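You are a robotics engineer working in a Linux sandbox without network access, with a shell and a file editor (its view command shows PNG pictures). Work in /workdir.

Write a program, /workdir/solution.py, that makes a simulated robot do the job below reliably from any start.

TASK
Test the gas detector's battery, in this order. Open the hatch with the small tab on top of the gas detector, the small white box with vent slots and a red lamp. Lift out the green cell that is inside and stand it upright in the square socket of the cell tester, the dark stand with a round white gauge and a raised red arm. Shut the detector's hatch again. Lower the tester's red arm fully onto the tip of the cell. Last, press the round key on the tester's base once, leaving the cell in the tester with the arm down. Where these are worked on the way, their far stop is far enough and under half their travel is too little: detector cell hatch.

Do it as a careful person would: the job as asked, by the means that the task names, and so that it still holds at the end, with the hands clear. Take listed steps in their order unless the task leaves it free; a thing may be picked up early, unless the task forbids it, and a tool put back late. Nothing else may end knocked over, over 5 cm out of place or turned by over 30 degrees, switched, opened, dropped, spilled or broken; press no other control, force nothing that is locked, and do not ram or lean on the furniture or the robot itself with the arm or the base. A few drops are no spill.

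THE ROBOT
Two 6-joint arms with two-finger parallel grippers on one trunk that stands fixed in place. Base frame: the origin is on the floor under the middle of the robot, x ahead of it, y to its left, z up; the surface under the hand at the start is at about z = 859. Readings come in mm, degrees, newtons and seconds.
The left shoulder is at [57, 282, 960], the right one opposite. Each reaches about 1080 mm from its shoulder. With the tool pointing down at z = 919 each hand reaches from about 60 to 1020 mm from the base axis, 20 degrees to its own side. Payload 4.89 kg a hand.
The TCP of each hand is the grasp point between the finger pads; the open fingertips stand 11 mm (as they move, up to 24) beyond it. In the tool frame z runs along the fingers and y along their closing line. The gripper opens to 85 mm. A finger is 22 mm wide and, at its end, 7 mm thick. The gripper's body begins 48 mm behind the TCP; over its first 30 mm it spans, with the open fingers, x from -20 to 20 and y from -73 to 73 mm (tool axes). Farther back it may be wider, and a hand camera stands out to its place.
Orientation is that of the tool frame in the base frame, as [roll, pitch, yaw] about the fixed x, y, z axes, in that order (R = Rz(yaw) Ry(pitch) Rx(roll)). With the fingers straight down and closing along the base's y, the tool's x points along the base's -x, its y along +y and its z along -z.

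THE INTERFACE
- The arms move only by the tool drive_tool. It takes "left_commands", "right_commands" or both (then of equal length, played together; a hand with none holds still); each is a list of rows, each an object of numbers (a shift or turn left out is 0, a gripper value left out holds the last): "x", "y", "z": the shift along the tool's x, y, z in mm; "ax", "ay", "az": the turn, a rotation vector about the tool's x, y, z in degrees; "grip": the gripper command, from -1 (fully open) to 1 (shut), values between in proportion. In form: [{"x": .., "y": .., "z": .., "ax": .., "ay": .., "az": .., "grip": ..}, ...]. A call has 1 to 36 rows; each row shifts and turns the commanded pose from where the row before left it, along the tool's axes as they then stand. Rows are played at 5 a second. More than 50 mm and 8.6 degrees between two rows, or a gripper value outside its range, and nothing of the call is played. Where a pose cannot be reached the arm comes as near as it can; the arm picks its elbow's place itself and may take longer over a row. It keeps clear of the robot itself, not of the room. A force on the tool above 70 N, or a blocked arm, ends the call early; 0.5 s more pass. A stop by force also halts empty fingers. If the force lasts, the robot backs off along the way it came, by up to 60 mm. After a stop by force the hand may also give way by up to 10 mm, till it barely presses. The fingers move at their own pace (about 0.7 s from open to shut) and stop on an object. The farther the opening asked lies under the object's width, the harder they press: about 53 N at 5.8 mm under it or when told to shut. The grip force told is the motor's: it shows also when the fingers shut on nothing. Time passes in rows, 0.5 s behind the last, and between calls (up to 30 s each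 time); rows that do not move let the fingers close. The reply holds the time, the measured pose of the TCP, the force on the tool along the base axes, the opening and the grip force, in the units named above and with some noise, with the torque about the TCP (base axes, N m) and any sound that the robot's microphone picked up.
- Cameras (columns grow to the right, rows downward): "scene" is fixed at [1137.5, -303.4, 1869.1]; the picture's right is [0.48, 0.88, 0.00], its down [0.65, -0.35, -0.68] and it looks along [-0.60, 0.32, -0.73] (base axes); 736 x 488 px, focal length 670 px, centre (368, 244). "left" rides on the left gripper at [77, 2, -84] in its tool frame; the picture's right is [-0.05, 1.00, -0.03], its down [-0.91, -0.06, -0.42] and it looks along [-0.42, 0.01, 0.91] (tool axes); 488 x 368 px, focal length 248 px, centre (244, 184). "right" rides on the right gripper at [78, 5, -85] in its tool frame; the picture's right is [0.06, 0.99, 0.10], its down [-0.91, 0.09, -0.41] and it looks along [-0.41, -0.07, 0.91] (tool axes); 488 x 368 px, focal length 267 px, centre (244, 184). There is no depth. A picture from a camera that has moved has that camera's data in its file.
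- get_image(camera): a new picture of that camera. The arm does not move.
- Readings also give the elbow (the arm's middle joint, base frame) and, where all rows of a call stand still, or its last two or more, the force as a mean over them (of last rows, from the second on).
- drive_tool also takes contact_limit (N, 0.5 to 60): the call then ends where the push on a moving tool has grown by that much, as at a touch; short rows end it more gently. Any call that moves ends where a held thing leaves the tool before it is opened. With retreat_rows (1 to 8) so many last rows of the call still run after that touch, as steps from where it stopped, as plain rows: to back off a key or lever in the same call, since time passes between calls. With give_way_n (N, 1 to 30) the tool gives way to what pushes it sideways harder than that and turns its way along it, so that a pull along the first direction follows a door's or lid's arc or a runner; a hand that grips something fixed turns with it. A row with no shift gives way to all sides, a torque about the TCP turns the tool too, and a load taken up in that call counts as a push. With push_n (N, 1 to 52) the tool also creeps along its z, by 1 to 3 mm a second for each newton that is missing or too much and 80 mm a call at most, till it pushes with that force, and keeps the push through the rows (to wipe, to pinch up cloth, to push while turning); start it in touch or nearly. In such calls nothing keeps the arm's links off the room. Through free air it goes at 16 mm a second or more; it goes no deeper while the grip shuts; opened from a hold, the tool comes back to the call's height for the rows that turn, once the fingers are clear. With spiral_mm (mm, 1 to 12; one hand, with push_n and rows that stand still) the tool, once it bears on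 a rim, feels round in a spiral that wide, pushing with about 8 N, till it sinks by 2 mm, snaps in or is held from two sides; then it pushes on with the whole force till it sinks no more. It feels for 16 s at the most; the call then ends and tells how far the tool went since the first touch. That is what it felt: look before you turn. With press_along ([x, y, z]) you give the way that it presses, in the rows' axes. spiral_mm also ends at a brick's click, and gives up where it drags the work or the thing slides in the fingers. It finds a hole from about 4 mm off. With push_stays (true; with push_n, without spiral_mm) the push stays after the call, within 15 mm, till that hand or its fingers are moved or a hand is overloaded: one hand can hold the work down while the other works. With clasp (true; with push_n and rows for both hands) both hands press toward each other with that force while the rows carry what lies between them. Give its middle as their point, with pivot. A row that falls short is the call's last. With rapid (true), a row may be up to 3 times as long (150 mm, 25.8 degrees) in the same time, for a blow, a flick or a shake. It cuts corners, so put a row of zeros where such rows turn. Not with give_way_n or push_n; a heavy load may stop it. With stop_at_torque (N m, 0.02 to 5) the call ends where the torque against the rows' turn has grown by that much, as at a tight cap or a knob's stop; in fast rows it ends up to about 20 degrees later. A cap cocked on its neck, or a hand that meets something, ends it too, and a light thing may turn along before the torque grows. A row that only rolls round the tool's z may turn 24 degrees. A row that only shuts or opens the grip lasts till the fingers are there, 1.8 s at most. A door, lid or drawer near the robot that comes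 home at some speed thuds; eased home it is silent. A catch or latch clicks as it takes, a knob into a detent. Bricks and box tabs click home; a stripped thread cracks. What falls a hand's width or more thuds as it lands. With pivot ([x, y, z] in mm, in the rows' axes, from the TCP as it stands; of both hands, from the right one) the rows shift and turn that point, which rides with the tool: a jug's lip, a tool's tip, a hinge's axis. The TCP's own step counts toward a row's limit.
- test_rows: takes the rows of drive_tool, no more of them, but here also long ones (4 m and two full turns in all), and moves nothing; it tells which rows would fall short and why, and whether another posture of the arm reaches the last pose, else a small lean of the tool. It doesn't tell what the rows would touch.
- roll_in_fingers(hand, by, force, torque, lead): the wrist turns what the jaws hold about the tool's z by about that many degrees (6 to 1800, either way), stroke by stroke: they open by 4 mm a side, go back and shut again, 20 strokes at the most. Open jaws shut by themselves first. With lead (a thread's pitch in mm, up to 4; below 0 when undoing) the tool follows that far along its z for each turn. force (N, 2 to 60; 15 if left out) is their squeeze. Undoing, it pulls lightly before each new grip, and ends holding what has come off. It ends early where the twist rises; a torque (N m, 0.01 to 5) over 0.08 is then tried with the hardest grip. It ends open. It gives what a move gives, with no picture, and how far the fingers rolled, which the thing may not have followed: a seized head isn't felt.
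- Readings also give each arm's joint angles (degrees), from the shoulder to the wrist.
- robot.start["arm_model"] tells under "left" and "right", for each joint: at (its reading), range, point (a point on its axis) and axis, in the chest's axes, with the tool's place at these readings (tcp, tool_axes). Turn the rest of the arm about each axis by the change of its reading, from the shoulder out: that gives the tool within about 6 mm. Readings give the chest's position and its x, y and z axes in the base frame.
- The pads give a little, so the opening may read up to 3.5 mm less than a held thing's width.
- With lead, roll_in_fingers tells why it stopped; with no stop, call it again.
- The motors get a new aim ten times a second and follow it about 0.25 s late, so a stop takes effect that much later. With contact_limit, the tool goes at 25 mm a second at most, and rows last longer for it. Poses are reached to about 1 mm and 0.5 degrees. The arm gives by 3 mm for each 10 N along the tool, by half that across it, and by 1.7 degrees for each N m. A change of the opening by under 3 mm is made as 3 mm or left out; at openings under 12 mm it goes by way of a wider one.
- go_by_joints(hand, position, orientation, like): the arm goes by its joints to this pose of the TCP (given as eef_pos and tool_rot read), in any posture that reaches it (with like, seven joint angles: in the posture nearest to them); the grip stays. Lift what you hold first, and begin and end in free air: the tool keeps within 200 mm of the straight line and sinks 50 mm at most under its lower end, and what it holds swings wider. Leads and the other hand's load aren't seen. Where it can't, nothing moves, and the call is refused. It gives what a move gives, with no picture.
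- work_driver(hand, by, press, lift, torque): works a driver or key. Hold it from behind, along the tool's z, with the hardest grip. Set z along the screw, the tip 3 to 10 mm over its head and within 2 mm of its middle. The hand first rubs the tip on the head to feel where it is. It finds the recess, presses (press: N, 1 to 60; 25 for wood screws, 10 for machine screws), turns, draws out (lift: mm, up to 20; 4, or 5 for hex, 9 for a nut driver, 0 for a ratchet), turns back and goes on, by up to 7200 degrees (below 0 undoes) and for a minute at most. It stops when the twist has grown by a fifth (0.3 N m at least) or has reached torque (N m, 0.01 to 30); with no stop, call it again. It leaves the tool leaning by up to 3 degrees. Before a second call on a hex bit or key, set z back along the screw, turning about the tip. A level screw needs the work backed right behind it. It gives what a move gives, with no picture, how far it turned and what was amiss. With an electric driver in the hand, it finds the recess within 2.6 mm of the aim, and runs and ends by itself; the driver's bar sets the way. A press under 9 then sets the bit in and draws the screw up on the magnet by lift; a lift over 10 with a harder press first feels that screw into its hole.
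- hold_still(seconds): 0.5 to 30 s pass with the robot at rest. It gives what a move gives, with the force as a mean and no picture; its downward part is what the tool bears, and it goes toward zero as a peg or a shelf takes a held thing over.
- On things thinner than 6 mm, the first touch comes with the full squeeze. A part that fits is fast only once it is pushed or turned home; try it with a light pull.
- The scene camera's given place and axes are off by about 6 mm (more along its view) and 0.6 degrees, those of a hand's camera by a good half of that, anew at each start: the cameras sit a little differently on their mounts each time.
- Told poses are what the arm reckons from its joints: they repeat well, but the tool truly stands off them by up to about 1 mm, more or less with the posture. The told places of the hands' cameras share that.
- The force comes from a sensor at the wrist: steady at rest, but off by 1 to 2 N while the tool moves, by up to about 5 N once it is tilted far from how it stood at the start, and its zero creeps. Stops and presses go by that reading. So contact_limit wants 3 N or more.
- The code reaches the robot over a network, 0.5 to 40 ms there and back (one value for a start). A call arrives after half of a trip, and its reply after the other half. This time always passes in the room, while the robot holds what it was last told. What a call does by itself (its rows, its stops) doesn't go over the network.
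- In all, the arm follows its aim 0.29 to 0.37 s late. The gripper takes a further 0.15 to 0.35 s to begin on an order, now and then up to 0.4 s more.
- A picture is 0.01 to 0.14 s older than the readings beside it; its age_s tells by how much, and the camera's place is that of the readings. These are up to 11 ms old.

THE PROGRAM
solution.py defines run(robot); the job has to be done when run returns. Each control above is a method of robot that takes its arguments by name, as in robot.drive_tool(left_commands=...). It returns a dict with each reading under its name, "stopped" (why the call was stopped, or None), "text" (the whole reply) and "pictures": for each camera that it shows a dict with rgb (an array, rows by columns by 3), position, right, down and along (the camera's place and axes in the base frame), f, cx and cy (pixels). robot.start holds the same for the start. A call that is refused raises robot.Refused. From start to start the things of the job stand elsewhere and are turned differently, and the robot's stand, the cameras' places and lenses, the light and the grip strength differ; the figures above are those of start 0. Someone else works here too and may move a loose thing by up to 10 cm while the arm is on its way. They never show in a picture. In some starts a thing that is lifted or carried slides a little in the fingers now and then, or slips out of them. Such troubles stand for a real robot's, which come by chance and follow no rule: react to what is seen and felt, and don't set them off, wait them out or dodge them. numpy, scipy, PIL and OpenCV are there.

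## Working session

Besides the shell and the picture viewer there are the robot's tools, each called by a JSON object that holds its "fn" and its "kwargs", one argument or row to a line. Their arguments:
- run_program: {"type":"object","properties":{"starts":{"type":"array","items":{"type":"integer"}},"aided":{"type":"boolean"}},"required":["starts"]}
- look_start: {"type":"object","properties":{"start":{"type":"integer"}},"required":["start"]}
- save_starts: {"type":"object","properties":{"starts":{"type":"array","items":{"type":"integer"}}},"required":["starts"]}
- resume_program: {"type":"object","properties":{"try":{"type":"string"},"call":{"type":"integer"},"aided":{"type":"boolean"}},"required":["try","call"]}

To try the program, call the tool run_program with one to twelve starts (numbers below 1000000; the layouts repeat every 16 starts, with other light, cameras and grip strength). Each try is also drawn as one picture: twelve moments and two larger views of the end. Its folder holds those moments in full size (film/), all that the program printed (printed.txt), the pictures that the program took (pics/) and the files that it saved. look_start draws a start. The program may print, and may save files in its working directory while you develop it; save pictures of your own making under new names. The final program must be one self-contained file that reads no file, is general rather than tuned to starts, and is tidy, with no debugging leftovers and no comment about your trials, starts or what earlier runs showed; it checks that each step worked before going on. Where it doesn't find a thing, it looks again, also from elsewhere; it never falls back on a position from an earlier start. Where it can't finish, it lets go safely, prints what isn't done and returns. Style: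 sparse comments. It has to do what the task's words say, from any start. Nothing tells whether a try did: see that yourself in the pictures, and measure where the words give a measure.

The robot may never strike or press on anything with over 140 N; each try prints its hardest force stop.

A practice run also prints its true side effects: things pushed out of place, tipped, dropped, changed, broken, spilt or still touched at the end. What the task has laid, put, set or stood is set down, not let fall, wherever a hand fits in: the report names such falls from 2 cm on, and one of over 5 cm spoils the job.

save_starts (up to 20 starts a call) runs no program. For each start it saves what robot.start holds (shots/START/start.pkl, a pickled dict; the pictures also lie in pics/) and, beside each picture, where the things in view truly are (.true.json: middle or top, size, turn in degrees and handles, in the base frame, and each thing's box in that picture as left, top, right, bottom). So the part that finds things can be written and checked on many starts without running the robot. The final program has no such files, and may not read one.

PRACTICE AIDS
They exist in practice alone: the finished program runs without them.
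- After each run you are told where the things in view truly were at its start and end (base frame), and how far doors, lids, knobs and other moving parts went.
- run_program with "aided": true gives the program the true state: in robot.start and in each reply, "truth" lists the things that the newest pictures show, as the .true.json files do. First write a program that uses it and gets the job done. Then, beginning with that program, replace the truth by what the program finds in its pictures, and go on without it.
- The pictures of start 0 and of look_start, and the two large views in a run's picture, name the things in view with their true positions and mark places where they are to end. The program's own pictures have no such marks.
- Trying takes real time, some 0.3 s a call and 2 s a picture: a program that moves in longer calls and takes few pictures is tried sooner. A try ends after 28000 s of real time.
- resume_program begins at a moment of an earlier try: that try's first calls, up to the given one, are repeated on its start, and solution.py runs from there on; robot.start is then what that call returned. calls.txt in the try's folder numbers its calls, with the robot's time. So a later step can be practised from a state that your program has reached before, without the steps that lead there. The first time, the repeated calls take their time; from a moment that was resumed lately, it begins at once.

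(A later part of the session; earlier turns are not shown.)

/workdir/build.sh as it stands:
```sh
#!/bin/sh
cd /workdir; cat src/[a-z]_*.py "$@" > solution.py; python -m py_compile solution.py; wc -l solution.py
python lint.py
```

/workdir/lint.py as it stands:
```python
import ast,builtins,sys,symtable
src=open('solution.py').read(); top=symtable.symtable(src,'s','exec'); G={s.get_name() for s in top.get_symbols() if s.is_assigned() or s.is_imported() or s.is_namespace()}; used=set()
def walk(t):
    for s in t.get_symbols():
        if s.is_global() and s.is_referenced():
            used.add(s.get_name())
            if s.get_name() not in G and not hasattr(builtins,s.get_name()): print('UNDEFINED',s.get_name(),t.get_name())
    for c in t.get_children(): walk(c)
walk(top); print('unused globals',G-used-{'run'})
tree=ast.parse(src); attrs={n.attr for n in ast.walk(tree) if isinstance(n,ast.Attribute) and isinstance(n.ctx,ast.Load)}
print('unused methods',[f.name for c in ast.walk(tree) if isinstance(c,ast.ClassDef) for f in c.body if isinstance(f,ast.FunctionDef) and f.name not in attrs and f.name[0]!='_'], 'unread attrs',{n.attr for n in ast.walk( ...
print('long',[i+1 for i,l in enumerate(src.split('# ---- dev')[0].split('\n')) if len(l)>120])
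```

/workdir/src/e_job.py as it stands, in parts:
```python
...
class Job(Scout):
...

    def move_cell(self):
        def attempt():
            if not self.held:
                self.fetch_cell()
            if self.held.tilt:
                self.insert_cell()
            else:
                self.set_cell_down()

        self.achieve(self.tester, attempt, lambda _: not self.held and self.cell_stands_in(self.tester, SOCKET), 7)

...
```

{"fn": "run_program", "kwargs": {
  "starts": [218,219,220,221,4327,18503,77780,123456,250007,399999,650001,901122]
}}

```text
start 218: the program ran to its end; ended at 252 s after 200 calls; force stops 0; side effects: none; picture: runs/032_start218/film.png
truly, at the start (base frame, mm): detector cell hatch middle [445.0, 78.0, 861.0], turned to -0.0 degrees (shut 0.0, open 130.0); tester bay top [489.0, -79.0, 804.0], turned -74.0 degrees; tester contact arm middle [478.0, -40.0, 874.0], turned to 120.0 degrees (shut 0.0, open 120.0); cell test key middle [502.0, -124.0, 807.0], slid to -0.0 (shut 0.0, open 3.0); detector test key middle [458.0, 134.0, 873.0], slid to -0.0 (shut 0.0, open 3.0); gas detector middle [453.0, 114.0, 830.0], turned -103.0 degrees; cell tester middle [517.0, -90.0, 835.0], turned -74.0 degrees; cleaned stamp middle [574.0, 73.0, 822.0], turned -88.0 degrees; ink pad middle [656.0, 164.0, 796.0], turned -81.0 degrees; door key card middle [623.0, -396.0, 791.0], turned -85.0 degrees; door key card middle [684.0, -390.0, 791.0], turned -82.0 degrees; changeover card middle [606.0, -23.0, 791.0], turned -80.0 degrees; wrapped lavender soap middle [633.0, -493.0, 798.0], turned 97.0 degrees; door key card middle [752.0, -384.0, 791.0], turned -84.0 degrees; wrapped lavender soap middle [694.0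, -486.0, 798.0], turned -82.0 degrees; guest shower gel bottle middle [638.0, -551.0, 827.0], turned -84.0 degrees
truly, at the end (base frame, mm): detector cell hatch middle [444.0, 76.0, 861.0], turned to -0.0 degrees (shut 0.0, open 130.0); rechargeable cell middle [489.0, -80.0, 827.0], turned 29.0 degrees; tester bay top [489.0, -79.0, 804.0], turned -74.0 degrees; tester contact arm middle [488.0, -74.0, 854.0], turned to -0.0 degrees (shut 0.0, open 120.0); cell test key middle [502.0, -124.0, 807.0], slid to -0.0 (shut 0.0, open 3.0); cell tester middle [517.0, -90.0, 835.0], turned -74.0 degrees; detector test key middle [457.0, 132.0, 873.0], slid to -0.0 (shut 0.0, open 3.0); changeover card middle [606.0, -23.0, 791.0], turned -80.0 degrees; gas detector middle [452.0, 112.0, 830.0], turned -103.0 degrees; cleaned stamp middle [574.0, 73.0, 822.0], turned -88.0 degrees; ink pad middle [656.0, 164.0, 796.0], turned -81.0 degrees; door key card middle [623.0, -396.0, 791.0], turned -85.0 degrees; door key card middle [684.0, -390.0, 791.0], turned -82.0 degrees
truly, parts that move: detector cell hatch turns from 0 (shut) to 130 (open) degrees: -0 at the start, -0 to 130 on the way, -0 at the end; tester contact arm turns from 0 (shut) to 120 (open) degrees: 120 at the start, -0 to 120 on the way, -0 at the end; cell test key slides from 0 (shut) to 3 (open) mm: -0 at the start, -0 to 2.8 on the way, -0 at the end; detector test key slides from 0 (shut) to 3 (open) mm: -0 at the start, -0 to -0 on the way, -0 at the end; charger contact bar turns from 0 (shut) to 110 (open) degrees: -0 at the start, -0 to -0 on the way, -0 at the end
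The cell has been tested.

start 219: the program ran to its end; ended at 263 s after 204 calls; force stops 0; side effects: none; picture: runs/032_start219/film.png
truly, at the start (base frame, mm): detector cell hatch middle [458.0, 99.0, 968.0], turned to -0.0 degrees (shut 0.0, open 130.0); tester bay top [469.0, -72.0, 902.0], turned -95.0 degrees; tester contact arm middle [473.0, -26.0, 983.0], turned to 120.0 degrees (shut 0.0, open 120.0); cell test key middle [464.0, -126.0, 907.0], slid to -0.0 (shut 0.0, open 3.0); detector test key middle [466.0, 164.0, 982.0], slid to -0.0 (shut 0.0, open 3.0); gas detector middle [463.0, 140.0, 933.0], turned -97.0 degrees; cell tester middle [495.0, -95.0, 939.0], turned -95.0 degrees; cleaned stamp middle [582.0, 82.0, 924.0], turned -91.0 degrees; ink pad middle [677.0, 180.0, 894.0], turned -84.0 degrees
truly, at the end (base frame, mm): detector cell hatch middle [458.0, 94.0, 968.0], turned to -0.0 degrees (shut 0.0, open 130.0); rechargeable cell middle [469.0, -73.0, 930.0], turned 7.0 degrees; tester bay top [469.0, -72.0, 903.0], turned -95.0 degrees; tester contact arm middle [470.0, -66.0, 960.0], turned to -0.0 degrees (shut 0.0, open 120.0); cell test key middle [464.0, -126.0, 907.0], slid to -0.0 (shut 0.0, open 3.0); cell tester middle [495.0, -95.0, 939.0], turned -95.0 degrees; detector test key middle [466.0, 160.0, 982.0], slid to -0.0 (shut 0.0, open 3.0); gas detector middle [463.0, 136.0, 933.0], turned -97.0 degrees; changeover card middle [611.0, -29.0, 888.0], turned -83.0 degrees; cleaned stamp middle [582.0, 82.0, 924.0], turned -91.0 degrees; ink pad middle [677.0, 180.0, 894.0], turned -84.0 degrees
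truly, parts that move: detector cell hatch turns from 0 (shut) to 130 (open) degrees: -0 at the start, -0 to 129.8 on the way, -0 at the end; tester contact arm turns from 0 (shut) to 120 (open) degrees: 120 at the start, -0 to 120 on the way, -0 at the end; cell test key slides from 0 (shut) to 3 (open) mm: -0 at the start, -0 to 3.2 on the way, -0 at the end; detector test key slides from 0 (shut) to 3 (open) mm: -0 at the start, -0 to -0 on the way, -0 at the end
The cell has been tested.

start 220: the program ran to its end; ended at 253 s after 199 calls; force stops 0; side effects: none; picture: runs/032_start220/film.png
truly, at the start (base frame, mm): detector cell hatch middle [436.0, 82.0, 949.0], turned to -0.0 degrees (shut 0.0, open 130.0); tester bay top [427.0, -70.0, 890.0], turned -83.0 degrees; tester contact arm middle [422.0, -31.0, 963.0], turned to 115.4 degrees (shut 0.0, open 120.0); cell test key middle [432.0, -118.0, 894.0], slid to -0.0 (shut 0.0, open 3.0); detector test key middle [450.0, 139.0, 961.0], slid to -0.0 (shut 0.0, open 3.0); gas detector middle [445.0, 118.0, 917.0], turned -104.0 degrees; cleaned stamp middle [546.0, 84.0, 910.0], turned -95.0 degrees; ink pad middle [633.0, 169.0, 883.0], turned -88.0 degrees; door key card middle [534.0, -411.0, 878.0], turned -93.0 degrees; cell tester middle [453.0, -86.0, 923.0], turned -83.0 degrees; door key card middle [597.0, -413.0, 878.0], turned -89.0 degrees; door key card middle [659.0, -416.0, 878.0], turned -91.0 degrees; wrapped lavender soap middle [593.0, -515.0, 901.0], turned -89.0 degrees; wrapped lavender soap middle [535.0, -514.0, 884.0], turned -90.0 degrees; changeover card middle [565.0, -19.0, 877.0], turned -87.0 degrees; charger contact bar middle [827.0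, -171.0, 944.0], turned to -0.0 degrees (shut 0.0, open 110.0)
truly, at the end (base frame, mm): detector cell hatch middle [435.0, 79.0, 949.0], turned to -0.0 degrees (shut 0.0, open 130.0); rechargeable cell middle [426.0, -69.0, 915.0], turned 7.0 degrees; tester bay top [428.0, -70.0, 890.0], turned -83.0 degrees; tester contact arm middle [427.0, -64.0, 941.0], turned to -0.0 degrees (shut 0.0, open 120.0); cell test key middle [433.0, -117.0, 894.0], slid to -0.0 (shut 0.0, open 3.0); cell tester middle [454.0, -85.0, 923.0], turned -83.0 degrees; detector test key middle [449.0, 136.0, 961.0], slid to -0.0 (shut 0.0, open 3.0); gas detector middle [444.0, 115.0, 917.0], turned -104.0 degrees; changeover card middle [565.0, -19.0, 877.0], turned -87.0 degrees; cleaned stamp middle [546.0, 84.0, 910.0], turned -95.0 degrees; ink pad middle [633.0, 169.0, 883.0], turned -88.0 degrees; door key card middle [534.0, -411.0, 878.0], turned -93.0 degrees
truly, parts that move: detector cell hatch turns from 0 (shut) to 130 (open) degrees: -0 at the start, -0 to 130 on the way, -0 at the end; tester contact arm turns from 0 (shut) to 120 (open) degrees: 115.4 at the start, -0 to 115.5 on the way, -0 at the end; cell test key slides from 0 (shut) to 3 (open) mm: -0 at the start, -0 to 2.9 on the way, -0 at the end; detector test key slides from 0 (shut) to 3 (open) mm: -0 at the start, -0 to -0 on the way, -0 at the end; charger contact bar turns from 0 (shut) to 110 (open) degrees: -0 at the start, -0 to -0 on the way, -0 at the end; card write key slides from 0 (shut) to 3 (open) mm: -0 at the start, -0 to -0 on the way, -0 at the end
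The cell has been tested.

start 221: the program ran to its end; ended at 252 s after 200 calls; force stops 0; side effects: none; picture: runs/032_start221/film.png
truly, at the start (base frame, mm): detector cell hatch middle [363.0, 130.0, 861.0], turned to -0.0 degrees (shut 0.0, open 130.0); tester bay top [381.0, 0.0, 805.0], turned -82.0 degrees; tester contact arm middle [376.0, 39.0, 874.0], turned to 115.8 degrees (shut 0.0, open 120.0); cell test key middle [387.0, -45.0, 808.0], slid to -0.0 (shut 0.0, open 3.0); ink pad middle [555.0, 216.0, 798.0], turned -85.0 degrees; detector test key middle [378.0, 185.0, 873.0], slid to -0.0 (shut 0.0, open 3.0); cleaned stamp middle [475.0, 132.0, 823.0], turned -92.0 degrees; gas detector middle [373.0, 165.0, 831.0], turned -105.0 degrees; cell tester middle [407.0, -14.0, 836.0], turned -82.0 degrees; charger contact bar middle [759.0, -91.0, 857.0], turned to -0.0 degrees (shut 0.0, open 110.0); door key card middle [549.0, -329.0, 792.0], turned -86.0 degrees; door key card middle [489.0, -330.0, 792.0], turned -89.0 degrees; door key card middle [610.0, -328.0, 792.0], turned -88.0 degrees; changeover card middle [498.0, 37.0, 792.0], turned -84.0 degrees; card write key middle [732.0, -328.0, 828.0], slid to -0.0 (shut 0.0, open 3.0); cell charger middle [762.0, -91.0, 810.0], turned -87.0 degrees
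truly, at the end (base frame, mm): detector cell hatch middle [363.0, 129.0, 861.0], turned to -0.0 degrees (shut 0.0, open 130.0); rechargeable cell middle [380.0, 0.0, 828.0], turned 20.0 degrees; tester bay top [381.0, 0.0, 805.0], turned -82.0 degrees; tester contact arm middle [380.0, 6.0, 854.0], turned to -0.0 degrees (shut 0.0, open 120.0); cell test key middle [387.0, -45.0, 808.0], slid to -0.0 (shut 0.0, open 3.0); cell tester middle [407.0, -14.0, 836.0], turned -82.0 degrees; detector test key middle [378.0, 183.0, 873.0], slid to -0.0 (shut 0.0, open 3.0); gas detector middle [372.0, 163.0, 831.0], turned -105.0 degrees; changeover card middle [498.0, 37.0, 792.0], turned -84.0 degrees; cleaned stamp middle [475.0, 132.0, 823.0], turned -92.0 degrees; ink pad middle [555.0, 216.0, 798.0], turned -85.0 degrees; door key card middle [489.0, -330.0, 792.0], turned -89.0 degrees; door key card middle [549.0, -329.0, 792.0], turned -86.0 degrees; charger contact bar middle [759.0, -91.0, 857.0], turned to -0.0 degrees (shut 0.0, open 110.0); cotton guest napkin middle [651.0, 783.0, 802.0], its own corners [[785.0, 626.0, 801.0], [769.0, 940.0, 803.0], [527.0, 936.0, 802.0], [542.0, 622.0, 802.0]], 100% lying open
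truly, parts that move: detector cell hatch turns from 0 (shut) to 130 (open) degrees: -0 at the start, -0 to 130 on the way, -0 at the end; tester contact arm turns from 0 (shut) to 120 (open) degrees: 115.8 at the start, -0 to 115.8 on the way, -0 at the end; cell test key slides from 0 (shut) to 3 (open) mm: -0 at the start, -0 to 2.8 on the way, -0 at the end; detector test key slides from 0 (shut) to 3 (open) mm: -0 at the start, -0 to -0 on the way, -0 at the end; charger contact bar turns from 0 (shut) to 110 (open) degrees: -0 at the start, -0 to -0 on the way, -0 at the end; card write key slides from 0 (shut) to 3 (open) mm: -0 at the start, -0 to -0 on the way, -0 at the end
The cell has been tested.

start 4327: the program ran to its end; ended at 297 s after 275 calls; force stops 0; side effects: none; picture: runs/032_start4327/film.png
truly, at the start (base frame, mm): detector cell hatch middle [779.0, 101.0, 1051.0], turned to -0.0 degrees (shut 0.0, open 130.0); tester bay top [756.0, -61.0, 988.0], turned -100.0 degrees; tester contact arm middle [764.0, -17.0, 1065.0], turned to 120.0 degrees (shut 0.0, open 120.0); cell test key middle [747.0, -113.0, 992.0], slid to -0.0 (shut 0.0, open 3.0)
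truly, at the end (base frame, mm): detector cell hatch middle [775.0, 94.0, 1051.0], turned to -0.0 degrees (shut 0.0, open 130.0); rechargeable cell middle [755.0, -60.0, 1014.0], turned -2.0 degrees; tester bay top [755.0, -61.0, 988.0], turned -100.0 degrees; tester contact arm middle [757.0, -55.0, 1043.0], turned to -0.0 degrees (shut 0.0, open 120.0); cell test key middle [747.0, -113.0, 992.0], slid to -0.0 (shut 0.0, open 3.0); cell tester middle [778.0, -85.0, 1023.0], turned -100.0 degrees; detector test key middle [782.0, 157.0, 1065.0], slid to -0.0 (shut 0.0, open 3.0); gas detector middle [779.0, 134.0, 1017.0], turned -96.0 degrees; changeover card middle [904.0, -35.0, 974.0], turned -91.0 degrees; cleaned stamp middle [890.0, 75.0, 1009.0], turned -99.0 degrees; ink pad middle [994.0, 157.0, 979.0], turned -92.0 degrees; shampoo drawer middle [802.0, -13.0, 802.0], slid to 0.0 (shut 0.0, open 399.0)
truly, parts that move: detector cell hatch turns from 0 (shut) to 130 (open) degrees: -0 at the start, -0 to 130 on the way, -0 at the end; tester contact arm turns from 0 (shut) to 120 (open) degrees: 120 at the start, -0 to 120 on the way, -0 at the end; cell test key slides from 0 (shut) to 3 (open) mm: -0 at the start, -0 to 3.1 on the way, -0 at the end; detector test key slides from 0 (shut) to 3 (open) mm: -0 at the start, -0 to -0 on the way, -0 at the end; shampoo drawer slides from 0 (shut) to 399 (open) mm: 0 at the start, 0 to 0 on the way, 0 at the end; charger contact bar turns from 0 (shut) to 110 (open) degrees: -0 at the start, -0 to -0 on the way, -0 at the end; shower gel drawer slides from 0 (shut) to 399 (open) mm: 0 at the start, 0 to 0 on the way, 0 at the end
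Looking again: the right hand fell short of its goal (held back).
The cell has been tested.

start 18503: the program ran to its end; ended at 302 s after 285 calls; force stops 0; side effects: none; picture: runs/032_start18503/film.png
truly, at the start (base frame, mm): detector cell hatch middle [779.0, 101.0, 1051.0], turned to -0.0 degrees (shut 0.0, open 130.0); tester bay top [756.0, -61.0, 988.0], turned -100.0 degrees; tester contact arm middle [764.0, -17.0, 1065.0], turned to 120.0 degrees (shut 0.0, open 120.0); cell test key middle [747.0, -113.0, 992.0], slid to -0.0 (shut 0.0, open 3.0); detector test key middle [786.0, 164.0, 1065.0], slid to -0.0 (shut 0.0, open 3.0); gas detector middle [783.0, 141.0, 1017.0], turned -97.0 degrees; cell tester middle [779.0, -85.0, 1023.0], turned -100.0 degrees
truly, at the end (base frame, mm): detector cell hatch middle [777.0, 95.0, 1051.0], turned to -0.0 degrees (shut 0.0, open 130.0); rechargeable cell middle [755.0, -62.0, 1014.0], turned 2.0 degrees; tester bay top [756.0, -61.0, 988.0], turned -100.0 degrees; tester contact arm middle [757.0, -55.0, 1043.0], turned to -0.0 degrees (shut 0.0, open 120.0); cell test key middle [747.0, -113.0, 992.0], slid to -0.0 (shut 0.0, open 3.0); cell tester middle [779.0, -85.0, 1023.0], turned -100.0 degrees; detector test key middle [785.0, 158.0, 1065.0], slid to -0.0 (shut 0.0, open 3.0); changeover card middle [904.0, -35.0, 974.0], turned -91.0 degrees; gas detector middle [782.0, 135.0, 1017.0], turned -97.0 degrees; cleaned stamp middle [890.0, 75.0, 1009.0], turned -99.0 degrees; shampoo drawer middle [802.0, -13.0, 802.0], slid to 0.0 (shut 0.0, open 399.0); ink pad middle [994.0, 157.0, 979.0], turned -92.0 degrees; door key card middle [844.0, -444.0, 974.0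], turned -96.0 degrees
truly, parts that move: detector cell hatch turns from 0 (shut) to 130 (open) degrees: -0 at the start, -0 to 130 on the way, -0 at the end; tester contact arm turns from 0 (shut) to 120 (open) degrees: 120 at the start, -0 to 120 on the way, -0 at the end; cell test key slides from 0 (shut) to 3 (open) mm: -0 at the start, -0 to 3.1 on the way, -0 at the end; detector test key slides from 0 (shut) to 3 (open) mm: -0 at the start, -0 to -0 on the way, -0 at the end; shampoo drawer slides from 0 (shut) to 399 (open) mm: 0 at the start, 0 to 0 on the way, 0 at the end; shower gel drawer slides from 0 (shut) to 399 (open) mm: 0 at the start, 0 to 0 on the way, 0 at the end
The cell has been tested.

start 77780: the program ran to its end; ended at 266 s after 204 calls; force stops 0; side effects: none; picture: runs/032_start77780/film.png
truly, at the start (base frame, mm): detector cell hatch middle [427.0, 141.0, 978.0], turned to -0.0 degrees (shut 0.0, open 130.0); rechargeable cell middle [429.0, 151.0, 957.0], turned 80.0 degrees; tester bay top [446.0, -27.0, 914.0], turned -70.0 degrees; tester contact arm middle [430.0, 16.0, 992.0], turned to 120.0 degrees (shut 0.0, open 120.0); cell test key middle [464.0, -76.0, 918.0], slid to -0.0 (shut 0.0, open 3.0); detector test key middle [438.0, 204.0, 991.0], slid to -0.0 (shut 0.0, open 3.0); gas detector middle [434.0, 181.0, 943.0], turned -100.0 degrees; cleaned stamp middle [554.0, 148.0, 935.0], turned -92.0 degrees; ink pad middle [644.0, 242.0, 906.0], turned -85.0 degrees; cell tester middle [478.0, -37.0, 949.0], turned -70.0 degrees; changeover card middle [582.0, 40.0, 900.0], turned -84.0 degrees
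truly, at the end (base frame, mm): detector cell hatch middle [426.0, 138.0, 978.0], turned to -0.0 degrees (shut 0.0, open 130.0); rechargeable cell middle [446.0, -28.0, 941.0], turned 32.0 degrees; tester bay top [446.0, -27.0, 914.0], turned -70.0 degrees; tester contact arm middle [444.0, -21.0, 970.0], turned to -0.0 degrees (shut 0.0, open 120.0); cell test key middle [464.0, -76.0, 918.0], slid to -0.0 (shut 0.0, open 3.0); cell tester middle [478.0, -37.0, 949.0], turned -70.0 degrees; changeover card middle [582.0, 40.0, 900.0], turned -84.0 degrees; detector test key middle [437.0, 201.0, 991.0], slid to -0.0 (shut 0.0, open 3.0); gas detector middle [433.0, 178.0, 943.0], turned -100.0 degrees; cleaned stamp middle [554.0, 148.0, 935.0], turned -92.0 degrees; ink pad middle [644.0, 242.0, 906.0], turned -85.0 degrees; shampoo drawer middle [480.0, 49.0, 740.0], slid to 0.0 (shut 0.0, open 390.0)
truly, parts that move: detector cell hatch turns from 0 (shut) to 130 (open) degrees: -0 at the start, -0 to 130 on the way, -0 at the end; tester contact arm turns from 0 (shut) to 120 (open) degrees: 120 at the start, -0 to 120 on the way, -0 at the end; cell test key slides from 0 (shut) to 3 (open) mm: -0 at the start, -0 to 3.1 on the way, -0 at the end; detector test key slides from 0 (shut) to 3 (open) mm: -0 at the start, -0 to -0 on the way, -0 at the end; shampoo drawer slides from 0 (shut) to 390 (open) mm: 0 at the start, 0 to 0 on the way, 0 at the end; charger contact bar turns from 0 (shut) to 110 (open) degrees: -0 at the start, -0 to -0 on the way, -0 at the end; soaps drawer slides from 0 (shut) to 390 (open) mm: 0 at the start, 0 to 0 on the way, 0 at the end
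The cell has been tested.

start 123456: the program ran to its end; ended at 250 s after 201 calls; force stops 0; side effects: none; picture: runs/032_start123456/film.png
truly, at the start (base frame, mm): detector cell hatch middle [482.0, 86.0, 938.0], turned to -0.0 degrees (shut 0.0, open 130.0); tester bay top [588.0, -61.0, 874.0], turned -54.0 degrees; tester contact arm middle [562.0, -25.0, 953.0], turned to 116.3 degrees (shut 0.0, open 120.0); cell test key middle [620.0, -103.0, 877.0], slid to -0.0 (shut 0.0, open 3.0); detector test key middle [436.0, 130.0, 951.0], slid to -0.0 (shut 0.0, open 3.0); gas detector middle [453.0, 114.0, 903.0], turned -44.0 degrees; cleaned stamp middle [568.0, 147.0, 895.0], turned -51.0 degrees; cell tester middle [622.0, -61.0, 909.0], turned -54.0 degrees; ink pad middle [577.0, 282.0, 865.0], turned -44.0 degrees; changeover card middle [662.0, 80.0, 859.0], turned -43.0 degrees
truly, at the end (base frame, mm): detector cell hatch middle [485.0, 83.0, 938.0], turned to -0.0 degrees (shut 0.0, open 130.0); rechargeable cell middle [589.0, -61.0, 900.0], turned 48.0 degrees; tester bay top [589.0, -61.0, 874.0], turned -54.0 degrees; tester contact arm middle [585.0, -55.0, 929.0], turned to -0.0 degrees (shut 0.0, open 120.0); cell test key middle [620.0, -103.0, 877.0], slid to -0.0 (shut 0.0, open 3.0); cell tester middle [622.0, -61.0, 909.0], turned -54.0 degrees; detector test key middle [439.0, 127.0, 951.0], slid to -0.0 (shut 0.0, open 3.0); gas detector middle [456.0, 111.0, 903.0], turned -44.0 degrees; ink pad middle [577.0, 282.0, 865.0], turned -44.0 degrees; changeover card middle [662.0, 80.0, 859.0], turned -43.0 degrees; cleaned stamp middle [568.0, 147.0, 895.0], turned -51.0 degrees
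truly, parts that move: detector cell hatch turns from 0 (shut) to 130 (open) degrees: -0 at the start, -0 to 130 on the way, -0 at the end; tester contact arm turns from 0 (shut) to 120 (open) degrees: 116.3 at the start, -0 to 116.3 on the way, -0 at the end; cell test key slides from 0 (shut) to 3 (open) mm: -0 at the start, -0 to 3.2 on the way, -0 at the end; detector test key slides from 0 (shut) to 3 (open) mm: -0 at the start, -0 to -0 on the way, -0 at the end
The cell has been tested.

start 250007: the program ran to its end; ended at 282 s after 251 calls; force stops 0; side effects: none; picture: runs/032_start250007/film.png
truly, at the start (base frame, mm): detector cell hatch middle [779.0, 101.0, 1051.0], turned to -0.0 degrees (shut 0.0, open 130.0); tester bay top [756.0, -61.0, 988.0], turned -100.0 degrees; tester contact arm middle [764.0, -17.0, 1065.0], turned to 120.0 degrees (shut 0.0, open 120.0); cell test key middle [747.0, -113.0, 992.0], slid to -0.0 (shut 0.0, open 3.0)
truly, at the end (base frame, mm): detector cell hatch middle [779.0, 97.0, 1051.0], turned to -0.0 degrees (shut 0.0, open 130.0); rechargeable cell middle [755.0, -62.0, 1014.0], turned 2.0 degrees; tester bay top [756.0, -61.0, 988.0], turned -100.0 degrees; tester contact arm middle [757.0, -54.0, 1043.0], turned to -0.0 degrees (shut 0.0, open 120.0); cell test key middle [747.0, -112.0, 992.0], slid to -0.0 (shut 0.0, open 3.0); cell tester middle [779.0, -85.0, 1023.0], turned -100.0 degrees; detector test key middle [787.0, 160.0, 1065.0], slid to -0.0 (shut 0.0, open 3.0); gas detector middle [784.0, 137.0, 1017.0], turned -97.0 degrees; cleaned stamp middle [890.0, 75.0, 1009.0], turned -99.0 degrees; changeover card middle [904.0, -35.0, 974.0], turned -91.0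 degrees; shampoo drawer middle [802.0, -13.0, 802.0], slid to 0.0 (shut 0.0, open 399.0); ink pad middle [994.0, 157.0, 979.0], turned -92.0 degrees
truly, parts that move: detector cell hatch turns from 0 (shut) to 130 (open) degrees: -0 at the start, -0 to 130 on the way, -0 at the end; tester contact arm turns from 0 (shut) to 120 (open) degrees: 120 at the start, -0 to 120 on the way, -0 at the end; cell test key slides from 0 (shut) to 3 (open) mm: -0 at the start, -0 to 3.1 on the way, -0 at the end; detector test key slides from 0 (shut) to 3 (open) mm: -0 at the start, -0 to -0 on the way, -0 at the end; shampoo drawer slides from 0 (shut) to 399 (open) mm: 0 at the start, 0 to 0 on the way, 0 at the end; shower gel drawer slides from 0 (shut) to 399 (open) mm: 0 at the start, 0 to 0 on the way, 0 at the end
The cell has been tested.

start 399999: the program ran to its end; ended at 255 s after 199 calls; force stops 0; side effects: none; picture: runs/032_start399999/film.png
truly, at the start (base frame, mm): detector cell hatch middle [436.0, 124.0, 944.0], turned to -0.0 degrees (shut 0.0, open 130.0); tester bay top [474.0, -30.0, 887.0], turned -79.0 degrees; tester contact arm middle [466.0, 7.0, 958.0], turned to 111.8 degrees (shut 0.0, open 120.0); cell test key middle [483.0, -76.0, 891.0], slid to -0.0 (shut 0.0, open 3.0); detector test key middle [451.0, 179.0, 956.0], slid to -0.0 (shut 0.0, open 3.0); gas detector middle [446.0, 159.0, 913.0], turned -105.0 degrees; cell tester middle [500.0, -43.0, 919.0], turned -79.0 degrees; cleaned stamp middle [562.0, 121.0, 906.0], turned -92.0 degrees; ink pad middle [642.0, 205.0, 879.0], turned -85.0 degrees; changeover card middle [586.0, 24.0, 874.0], turned -84.0 degrees; door key card middle [579.0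, -347.0, 875.0], turned -89.0 degrees; door key card middle [640.0, -346.0, 875.0], turned -85.0 degrees; door key card middle [701.0, -344.0, 875.0], turned -87.0 degrees
truly, at the end (base frame, mm): detector cell hatch middle [435.0, 122.0, 944.0], turned to -0.0 degrees (shut 0.0, open 130.0); rechargeable cell middle [474.0, -30.0, 911.0], turned 24.0 degrees; tester bay top [473.0, -30.0, 887.0], turned -79.0 degrees; tester contact arm middle [472.0, -24.0, 937.0], turned to -0.0 degrees (shut 0.0, open 120.0); cell test key middle [482.0, -76.0, 891.0], slid to -0.0 (shut 0.0, open 3.0); cell tester middle [500.0, -43.0, 919.0], turned -79.0 degrees; detector test key middle [450.0, 177.0, 956.0], slid to -0.0 (shut 0.0, open 3.0); changeover card middle [586.0, 24.0, 874.0], turned -84.0 degrees; gas detector middle [444.0, 157.0, 913.0], turned -105.0 degrees; cleaned stamp middle [562.0, 121.0, 906.0], turned -92.0 degrees; ink pad middle [642.0, 205.0, 879.0], turned -85.0 degrees; door key card middle [579.0, -347.0, 875.0], turned -89.0 degrees; door key card middle [640.0, -346.0, 875.0], turned -85.0 degrees; charger contact bar middle [850.0, -103.0, 940.0], turned to -0.0 degrees (shut 0.0, open 110.0); door key card middle [701.0, -344.0, 875.0], turned -87.0 degrees
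truly, parts that move: detector cell hatch turns from 0 (shut) to 130 (open) degrees: -0 at the start, -0 to 130 on the way, -0 at the end; tester contact arm turns from 0 (shut) to 120 (open) degrees: 111.8 at the start, -0 to 111.9 on the way, -0 at the end; cell test key slides from 0 (shut) to 3 (open) mm: -0 at the start, -0 to 2.8 on the way, -0 at the end; detector test key slides from 0 (shut) to 3 (open) mm: -0 at the start, -0 to -0 on the way, -0 at the end; charger contact bar turns from 0 (shut) to 110 (open) degrees: -0 at the start, -0 to -0 on the way, -0 at the end; card write key slides from 0 (shut) to 3 (open) mm: -0 at the start, -0 to -0 on the way, -0 at the end
The cell has been tested.

start 650001: the program ran to its end; ended at 316 s after 238 calls; force stops 0; side effects: none; picture: runs/032_start650001/film.png
truly, at the start (base frame, mm): detector cell hatch middle [471.0, 124.0, 957.0], turned to -0.0 degrees (shut 0.0, open 130.0); tester bay top [486.0, -28.0, 895.0], turned -108.0 degrees; tester contact arm middle [499.0, 15.0, 971.0], turned to 120.0 degrees (shut 0.0, open 120.0); cell test key middle [470.0, -77.0, 898.0], slid to -0.0 (shut 0.0, open 3.0); detector test key middle [452.0, 184.0, 971.0], slid to -0.0 (shut 0.0, open 3.0); gas detector middle [459.0, 163.0, 923.0], turned -72.0 degrees; cleaned stamp middle [589.0, 124.0, 915.0], turned -93.0 degrees; cell tester middle [505.0, -55.0, 929.0], turned -108.0 degrees; ink pad middle [684.0, 215.0, 886.0], turned -86.0 degrees; changeover card middle [614.0, 17.0, 880.0], turned -85.0 degrees
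truly, at the end (base frame, mm): detector cell hatch middle [472.0, 122.0, 957.0], turned to -0.0 degrees (shut 0.0, open 130.0); rechargeable cell middle [486.0, -28.0, 921.0], turned -13.0 degrees; tester bay top [485.0, -28.0, 895.0], turned -108.0 degrees; tester contact arm middle [487.0, -22.0, 949.0], turned to -0.0 degrees (shut 0.0, open 120.0); cell test key middle [470.0, -77.0, 898.0], slid to -0.0 (shut 0.0, open 3.0); cell tester middle [504.0, -55.0, 929.0], turned -108.0 degrees; detector test key middle [453.0, 181.0, 971.0], slid to -0.0 (shut 0.0, open 3.0); gas detector middle [460.0, 160.0, 923.0], turned -72.0 degrees; changeover card middle [614.0, 17.0, 880.0], turned -85.0 degrees; cleaned stamp middle [589.0, 124.0, 915.0], turned -93.0 degrees; ink pad middle [684.0, 215.0, 886.0], turned -86.0 degrees; door key card middle [595.0, -391.0, 881.0], turned -91.0 degrees
truly, parts that move: detector cell hatch turns from 0 (shut) to 130 (open) degrees: -0 at the start, -0 to 130 on the way, -0 at the end; tester contact arm turns from 0 (shut) to 120 (open) degrees: 120 at the start, -0 to 120 on the way, -0 at the end; cell test key slides from 0 (shut) to 3 (open) mm: -0 at the start, -0 to 3.1 on the way, -0 at the end; detector test key slides from 0 (shut) to 3 (open) mm: -0 at the start, -0 to -0 on the way, -0 at the end; charger contact bar turns from 0 (shut) to 110 (open) degrees: -0 at the start, -0 to -0 on the way, -0 at the end
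Looking again: the fingers missed the hatch's tab.
Looking again: the fingers missed the hatch's tab.
Looking again: the fingers missed the hatch's tab.
The cell has been tested.

start 901122: the program ran to its end; ended at 265 s after 199 calls; force stops 0; side effects: none; picture: runs/032_start901122/film.png
truly, at the start (base frame, mm): detector cell hatch middle [434.0, 82.0, 911.0], turned to -0.0 degrees (shut 0.0, open 130.0); tester bay top [438.0, -97.0, 853.0], turned -73.0 degrees; tester contact arm middle [426.0, -57.0, 924.0], turned to 120.0 degrees (shut 0.0, open 120.0); cell test key middle [452.0, -143.0, 856.0], slid to -0.0 (shut 0.0, open 3.0); ink pad middle [644.0, 146.0, 845.0], turned -87.0 degrees; cell tester middle [467.0, -107.0, 884.0], turned -73.0 degrees; detector test key middle [450.0, 137.0, 923.0], slid to -0.0 (shut 0.0, open 3.0); cleaned stamp middle [553.0, 63.0, 872.0], turned -94.0 degrees; gas detector middle [444.0, 117.0, 879.0], turned -106.0 degrees; door key card middle [554.0, -413.0, 840.0], turned -91.0 degrees; door key card middle [616.0, -414.0, 840.0], turned -88.0 degrees; changeover card middle [575.0, -36.0, 840.0], turned -86.0 degrees; door key card middle [685.0, -415.0, 840.0], turned -89.0 degrees; wrapped lavender soap middle [554.0, -512.0, 847.0], turned -89.0 degrees; wrapped lavender soap middle [616.0, -512.0, 847.0], turned -88.0 degrees; guest shower gel bottle middle [553.0, -571.0, 880.0], turned -90.0 degrees
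truly, at the end (base frame, mm): detector cell hatch middle [433.0, 79.0, 911.0], turned to -0.0 degrees (shut 0.0, open 130.0); rechargeable cell middle [435.0, -98.0, 877.0], turned 31.0 degrees; tester bay top [434.0, -97.0, 853.0], turned -73.0 degrees; tester contact arm middle [432.0, -91.0, 903.0], turned to -0.0 degrees (shut 0.0, open 120.0); cell test key middle [447.0, -143.0, 856.0], slid to -0.0 (shut 0.0, open 3.0); cell tester middle [462.0, -108.0, 884.0], turned -73.0 degrees; detector test key middle [449.0, 135.0, 923.0], slid to -0.0 (shut 0.0, open 3.0); changeover card middle [575.0, -36.0, 840.0], turned -86.0 degrees; gas detector middle [443.0, 115.0, 879.0], turned -106.0 degrees; cleaned stamp middle [553.0, 63.0, 872.0], turned -94.0 degrees; ink pad middle [644.0, 146.0, 845.0], turned -87.0 degrees; door key card middle [554.0, -413.0, 840.0], turned -91.0 degrees; door key card middle [616.0, -414.0, 840.0], turned -88.0 degrees
truly, parts that move: detector cell hatch turns from 0 (shut) to 130 (open) degrees: -0 at the start, -0 to 130 on the way, -0 at the end; tester contact arm turns from 0 (shut) to 120 (open) degrees: 120 at the start, -0 to 120 on the way, -0 at the end; cell test key slides from 0 (shut) to 3 (open) mm: -0 at the start, -0 to 2.9 on the way, -0 at the end; detector test key slides from 0 (shut) to 3 (open) mm: -0 at the start, -0 to -0 on the way, -0 at the end; charger contact bar turns from 0 (shut) to 110 (open) degrees: -0 at the start, -0 to -0 on the way, -0 at the end
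The cell has been tested.
```

```bash
cd /workdir && cp solution.py dev/solution_032.py && cp -r src dev/src_032 && ./build.sh dev/wrap.py
```

```text
1152 solution.py
unused globals {'sys'}
unused methods [] unread attrs set()
long []
```

{"fn": "run_program", "kwargs": {
  "starts": [650001,4327,18503,901122],
  "aided": true
}}

```text
start 650001: the program ran to its end; ended at 316 s after 237 calls; force stops 0; side effects: none; picture: runs/033_start650001/film.png
truly, at the start (base frame, mm): detector cell hatch middle [471.0, 124.0, 957.0], turned to -0.0 degrees (shut 0.0, open 130.0); tester bay top [486.0, -28.0, 895.0], turned -108.0 degrees; tester contact arm middle [499.0, 15.0, 971.0], turned to 120.0 degrees (shut 0.0, open 120.0); cell test key middle [470.0, -77.0, 898.0], slid to -0.0 (shut 0.0, open 3.0); detector test key middle [452.0, 184.0, 971.0], slid to -0.0 (shut 0.0, open 3.0); gas detector middle [459.0, 163.0, 923.0], turned -72.0 degrees; cleaned stamp middle [589.0, 124.0, 915.0], turned -93.0 degrees; cell tester middle [505.0, -55.0, 929.0], turned -108.0 degrees; ink pad middle [684.0, 215.0, 886.0], turned -86.0 degrees; changeover card middle [614.0, 17.0, 880.0], turned -85.0 degrees
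truly, at the end (base frame, mm): detector cell hatch middle [472.0, 122.0, 957.0], turned to -0.0 degrees (shut 0.0, open 130.0); rechargeable cell middle [486.0, -28.0, 921.0], turned -6.0 degrees; tester bay top [485.0, -28.0, 895.0], turned -108.0 degrees; tester contact arm middle [487.0, -22.0, 949.0], turned to -0.0 degrees (shut 0.0, open 120.0); cell test key middle [470.0, -77.0, 898.0], slid to -0.0 (shut 0.0, open 3.0); cell tester middle [504.0, -54.0, 929.0], turned -108.0 degrees; detector test key middle [453.0, 182.0, 971.0], slid to -0.0 (shut 0.0, open 3.0); gas detector middle [460.0, 160.0, 923.0], turned -72.0 degrees; changeover card middle [614.0, 17.0, 880.0], turned -85.0 degrees; cleaned stamp middle [589.0, 124.0, 915.0], turned -93.0 degrees; ink pad middle [684.0, 215.0, 886.0], turned -86.0 degrees; door key card middle [595.0, -391.0, 881.0], turned -91.0 degrees
truly, parts that move: detector cell hatch turns from 0 (shut) to 130 (open) degrees: -0 at the start, -0 to 130 on the way, -0 at the end; tester contact arm turns from 0 (shut) to 120 (open) degrees: 120 at the start, -0 to 120 on the way, -0 at the end; cell test key slides from 0 (shut) to 3 (open) mm: -0 at the start, -0 to 3.1 on the way, -0 at the end; detector test key slides from 0 (shut) to 3 (open) mm: -0 at the start, -0 to -0 on the way, -0 at the end; charger contact bar turns from 0 (shut) to 110 (open) degrees: -0 at the start, -0 to -0 on the way, -0 at the end
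Looking again: the fingers missed the hatch's tab.
Looking again: the fingers missed the hatch's tab.
Looking again: the fingers missed the hatch's tab.
The cell has been tested.

start 4327: the program ran to its end; ended at 292 s after 270 calls; force stops 0; side effects: none; picture: runs/033_start4327/film.png
truly, at the start (base frame, mm): detector cell hatch middle [779.0, 101.0, 1051.0], turned to -0.0 degrees (shut 0.0, open 130.0); tester bay top [756.0, -61.0, 988.0], turned -100.0 degrees; tester contact arm middle [764.0, -17.0, 1065.0], turned to 120.0 degrees (shut 0.0, open 120.0); cell test key middle [747.0, -113.0, 992.0], slid to -0.0 (shut 0.0, open 3.0)
truly, at the end (base frame, mm): detector cell hatch middle [777.0, 94.0, 1051.0], turned to -0.0 degrees (shut 0.0, open 130.0); rechargeable cell middle [755.0, -60.0, 1014.0], turned -5.0 degrees; tester bay top [756.0, -61.0, 988.0], turned -100.0 degrees; tester contact arm middle [757.0, -55.0, 1043.0], turned to -0.0 degrees (shut 0.0, open 120.0); cell test key middle [747.0, -113.0, 992.0], slid to -0.0 (shut 0.0, open 3.0); cell tester middle [779.0, -85.0, 1023.0], turned -100.0 degrees; detector test key middle [784.0, 157.0, 1065.0], slid to -0.0 (shut 0.0, open 3.0); gas detector middle [781.0, 134.0, 1017.0], turned -96.0 degrees; changeover card middle [904.0, -35.0, 974.0], turned -91.0 degrees; cleaned stamp middle [890.0, 75.0, 1009.0], turned -99.0 degrees; ink pad middle [994.0, 157.0, 979.0], turned -92.0 degrees; shampoo drawer middle [802.0, -13.0, 802.0], slid to 0.0 (shut 0.0, open 399.0)
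truly, parts that move: detector cell hatch turns from 0 (shut) to 130 (open) degrees: -0 at the start, -0 to 130 on the way, -0 at the end; tester contact arm turns from 0 (shut) to 120 (open) degrees: 120 at the start, -0 to 120 on the way, -0 at the end; cell test key slides from 0 (shut) to 3 (open) mm: -0 at the start, -0 to 3.1 on the way, -0 at the end; detector test key slides from 0 (shut) to 3 (open) mm: -0 at the start, -0 to -0 on the way, -0 at the end; shampoo drawer slides from 0 (shut) to 399 (open) mm: 0 at the start, 0 to 0 on the way, 0 at the end; shower gel drawer slides from 0 (shut) to 399 (open) mm: 0 at the start, 0 to 0 on the way, 0 at the end
The cell has been tested.

start 18503: the program ran to its end; ended at 299 s after 282 calls; force stops 0; side effects: none; picture: runs/033_start18503/film.png
truly, at the start (base frame, mm): detector cell hatch middle [779.0, 101.0, 1051.0], turned to -0.0 degrees (shut 0.0, open 130.0); tester bay top [756.0, -61.0, 988.0], turned -100.0 degrees; tester contact arm middle [764.0, -17.0, 1065.0], turned to 120.0 degrees (shut 0.0, open 120.0); cell test key middle [747.0, -113.0, 992.0], slid to -0.0 (shut 0.0, open 3.0); detector test key middle [786.0, 164.0, 1065.0], slid to -0.0 (shut 0.0, open 3.0); gas detector middle [783.0, 141.0, 1017.0], turned -97.0 degrees; cell tester middle [779.0, -85.0, 1023.0], turned -100.0 degrees
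truly, at the end (base frame, mm): detector cell hatch middle [777.0, 94.0, 1051.0], turned to -0.0 degrees (shut 0.0, open 130.0); rechargeable cell middle [754.0, -62.0, 1014.0], turned 2.0 degrees; tester bay top [756.0, -61.0, 988.0], turned -100.0 degrees; tester contact arm middle [757.0, -55.0, 1043.0], turned to -0.0 degrees (shut 0.0, open 120.0); cell test key middle [747.0, -113.0, 992.0], slid to -0.0 (shut 0.0, open 3.0); cell tester middle [779.0, -85.0, 1023.0], turned -100.0 degrees; detector test key middle [785.0, 157.0, 1065.0], slid to -0.0 (shut 0.0, open 3.0); changeover card middle [904.0, -35.0, 974.0], turned -91.0 degrees; gas detector middle [782.0, 135.0, 1017.0], turned -97.0 degrees; cleaned stamp middle [890.0, 75.0, 1009.0], turned -99.0 degrees; shampoo drawer middle [802.0, -13.0, 802.0], slid to 0.0 (shut 0.0, open 399.0); ink pad middle [994.0, 157.0, 979.0], turned -92.0 degrees
truly, parts that move: detector cell hatch turns from 0 (shut) to 130 (open) degrees: -0 at the start, -0 to 128.8 on the way, -0 at the end; tester contact arm turns from 0 (shut) to 120 (open) degrees: 120 at the start, -0 to 120 on the way, -0 at the end; cell test key slides from 0 (shut) to 3 (open) mm: -0 at the start, -0 to 3.1 on the way, -0 at the end; detector test key slides from 0 (shut) to 3 (open) mm: -0 at the start, -0 to -0 on the way, -0 at the end; shampoo drawer slides from 0 (shut) to 399 (open) mm: 0 at the start, 0 to 0 on the way, 0 at the end; shower gel drawer slides from 0 (shut) to 399 (open) mm: 0 at the start, 0 to 0 on the way, 0 at the end
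The cell has been tested.

start 901122: the program ran to its end; ended at 256 s after 200 calls; force stops 0; side effects: none; picture: runs/033_start901122/film.png
truly, at the start (base frame, mm): detector cell hatch middle [434.0, 82.0, 911.0], turned to -0.0 degrees (shut 0.0, open 130.0); tester bay top [438.0, -97.0, 853.0], turned -73.0 degrees; tester contact arm middle [426.0, -57.0, 924.0], turned to 120.0 degrees (shut 0.0, open 120.0); cell test key middle [452.0, -143.0, 856.0], slid to -0.0 (shut 0.0, open 3.0); ink pad middle [644.0, 146.0, 845.0], turned -87.0 degrees; cell tester middle [467.0, -107.0, 884.0], turned -73.0 degrees; detector test key middle [450.0, 137.0, 923.0], slid to -0.0 (shut 0.0, open 3.0); cleaned stamp middle [553.0, 63.0, 872.0], turned -94.0 degrees; gas detector middle [444.0, 117.0, 879.0], turned -106.0 degrees; door key card middle [554.0, -413.0, 840.0], turned -91.0 degrees; door key card middle [616.0, -414.0, 840.0], turned -88.0 degrees; changeover card middle [575.0, -36.0, 840.0], turned -86.0 degrees; door key card middle [685.0, -415.0, 840.0], turned -89.0 degrees; wrapped lavender soap middle [554.0, -512.0, 847.0], turned -89.0 degrees; wrapped lavender soap middle [616.0, -512.0, 847.0], turned -88.0 degrees; guest shower gel bottle middle [553.0, -571.0, 880.0], turned -90.0 degrees
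truly, at the end (base frame, mm): detector cell hatch middle [432.0, 79.0, 911.0], turned to -0.0 degrees (shut 0.0, open 130.0); rechargeable cell middle [438.0, -97.0, 877.0], turned 29.0 degrees; tester bay top [438.0, -97.0, 853.0], turned -73.0 degrees; tester contact arm middle [437.0, -91.0, 903.0], turned to -0.0 degrees (shut 0.0, open 120.0); cell test key middle [452.0, -143.0, 856.0], slid to -0.0 (shut 0.0, open 3.0); cell tester middle [467.0, -107.0, 884.0], turned -73.0 degrees; detector test key middle [448.0, 135.0, 923.0], slid to -0.0 (shut 0.0, open 3.0); changeover card middle [575.0, -36.0, 840.0], turned -86.0 degrees; gas detector middle [442.0, 115.0, 879.0], turned -106.0 degrees; cleaned stamp middle [553.0, 63.0, 872.0], turned -94.0 degrees; ink pad middle [644.0, 146.0, 845.0], turned -87.0 degrees; door key card middle [554.0, -413.0, 840.0], turned -91.0 degrees; door key card middle [616.0, -414.0, 840.0], turned -88.0 degrees
truly, parts that move: detector cell hatch turns from 0 (shut) to 130 (open) degrees: -0 at the start, -0 to 130 on the way, -0 at the end; tester contact arm turns from 0 (shut) to 120 (open) degrees: 120 at the start, -0 to 120 on the way, -0 at the end; cell test key slides from 0 (shut) to 3 (open) mm: -0 at the start, -0 to 2.9 on the way, -0 at the end; detector test key slides from 0 (shut) to 3 (open) mm: -0 at the start, -0 to -0 on the way, -0 at the end; charger contact bar turns from 0 (shut) to 110 (open) degrees: -0 at the start, -0 to -0 on the way, -0 at the end
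The cell has been tested.
```

```bash
cd /workdir && grep "swing " runs/033_start650001/log.txt | grep -v "w3[0-9]" | cut -c1-150; echo; for r in runs/02[5-9]_start* runs/03[03]_start*; do echo -n "$(basename $r) "; grep "swing " $r/log.txt | grep -v "w3[0-9]" | sed 's/.* w\([0-9.]*\) g\([0-9.]*\).*/\1:\2/' | awk 'NR%2==1' | tr '\n' ' '; echo; done | sort -t_ -k2 -u -s | awk '!seen[substr($1,5)]++'
```

```text
99.2 open_hatch/swing  R p[483.4, 87.4, 995.4] F[1.0, -0.5, 1.0] w20.4 g6.3 |   E[ 0.6 -0.3 -0.2]0.1
102.0 open_hatch/swing  R p[477.0, 107.2, 1025.7] F[0.8, -0.2, -1.5] w20.4 g20.5 |   E[ 0.6 -0.6 -1.1]0.4
119.7 open_hatch/swing  R p[473.0, 121.6, 1032.3] F[-0.4, 0.1, 1.7] w20.4 g4.4 |   E[ 0.4 -0.4 -0.9]0.1
133.2 open_hatch/swing  R p[473.2, 121.7, 1031.9] F[-0.7, -1.0, 2.2] w20.4 g5.4 |   E[ 0.6 -0.1 -1.2]0.1
136.1 open_hatch/swing  R p[458.3, 168.2, 1028.2] F[0.3, -4.4, 3.3] w20.4 g5.4 |   E[ 1.  -1.7 -0.1]0.3
192.4 shut_hatch/swing  R p[456.9, 169.0, 1029.6] F[1.8, 0.9, 2.6] w20.8 g5.9 |   E[-0.7 -0.4  0.2]0.3
195.2 shut_hatch/swing  R p[473.0, 118.2, 1030.7] F[0.1, 1.7, 0.0] w20.4 g5.7 |   E[-0.8 -0.3 -0.4]0.3
212.9 shut_hatch/swing  R p[476.8, 105.4, 1024.8] F[1.6, -1.3, 3.3] w20.4 g3.9 |   E[-1.  -0.1  0.4]0.3
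230.8 shut_hatch/swing  R p[477.6, 104.8, 1024.4] F[2.5, 0.5, 2.3] w20.4 g4.6 |   E[-0.3 -0.7  0. ]0.2
248.9 shut_hatch/swing  R p[477.3, 104.6, 1024.3] F[1.7, 0.3, 2.0] w20.4 g5.6 |   E[-0.6 -0.8 -0. ]0.1
251.8 shut_hatch/swing  R p[482.7, 88.0, 986.6] F[1.0, 0.9, 2.1] w20.8 g5.7 |   E[-0.7 -0.3  0.1]0.3

027_start135 
027_start15 
033_start18503 20.7:12.8 20.7:13.7 20.7:15.8 20.7:12.5 
027_start200 
027_start201 
027_start202 
027_start203 
027_start204 
027_start205 
033_start4327 20.9:16.4 20.9:15.4 20.9:15.6 20.9:16.1 
033_start650001 20.4:6.3 20.4:4.4 20.4:5.4 20.4:5.7 20.4:4.6 20.8:5.7 
033_start901122 19.2:20.0 19.2:18.9 19.2:19.5 19.2:19.7 grep: runs/027_start135/log.txt: No such file or directory
grep: runs/027_start15/log.txt: No such file or directory
grep: runs/027_start200/log.txt: No such file or directory
grep: runs/027_start201/log.txt: No such file or directory
grep: runs/027_start202/log.txt: No such file or directory
grep: runs/027_start203/log.txt: No such file or directory
grep: runs/027_start204/log.txt: No such file or directory
grep: runs/027_start205/log.txt: No such file or directory
```

```bash
cd /workdir && for s in 4327 18503; do echo == $s; grep -v "^   " runs/033_start$s/log.txt | awk '{print $2}' | cut -d/ -f1-3 | sed 's/\/travel//; s/\/look//' | uniq -c | awk '{printf "%s×%s ", $2,$1}' | sed 's/open_hatch/O/g; s/shut_hatch/S/g; s/move_cell/M/g'; echo; done
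```

```text
== 4327
find_things/find_tester×1 find_things/find_tester/survey×2 find_things/find_tester×3 find_things×3 O/take_hold/slide_detector×4 O/take_hold/let_go×3 O/take_hold/track×2 O/take_hold/unlatch×25 O/take_hold/hold_rear×3 O/track×2 O/swing×7 O/track×2 O/swing×7 O/track×2 M/fetch_cell/track×2 M/fetch_cell/take_standing_cell×5 M/insert_cell×3 M/insert_cell/release_cell×2 M/track×2 S/track×2 S/swing×7 S/track×2 S/swing×7 S/track×2 S/press_hatch×12 S/track×2 S/return_detector/slide_detector×1 S/let_go×3 lower_arm/sweep_arm×9 lower_arm/track×2 press_key/push_key×10 press_key/track×2 stand_clear/withdraw×1 stand_clear/let_go×1 
== 18503
find_things/find_tester×1 find_things/find_tester/survey×2 find_things/find_tester×3 find_things×3 O/take_hold/slide_detector×4 O/take_hold/let_go×3 O/take_hold/track×2 O/take_hold/unlatch×25 O/take_hold/hold_rear×3 O/track×2 O/swing×7 O/track×2 O/swing×7 O/track×2 M/fetch_cell/track×2 M/fetch_cell/take_standing_cell×5 M/insert_cell×3 M/insert_cell/release_cell×2 M/track×2 S/track×2 S/swing×7 S/track×4 S/swing×7 S/track×2 S/press_hatch×15 S/track×2 S/return_detector/slide_detector×1 S/let_go×3 lower_arm/sweep_arm×9 lower_arm/track×2 press_key/push_key×7 press_key/track×2 stand_clear/withdraw×1 stand_clear/let_go×1 
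```

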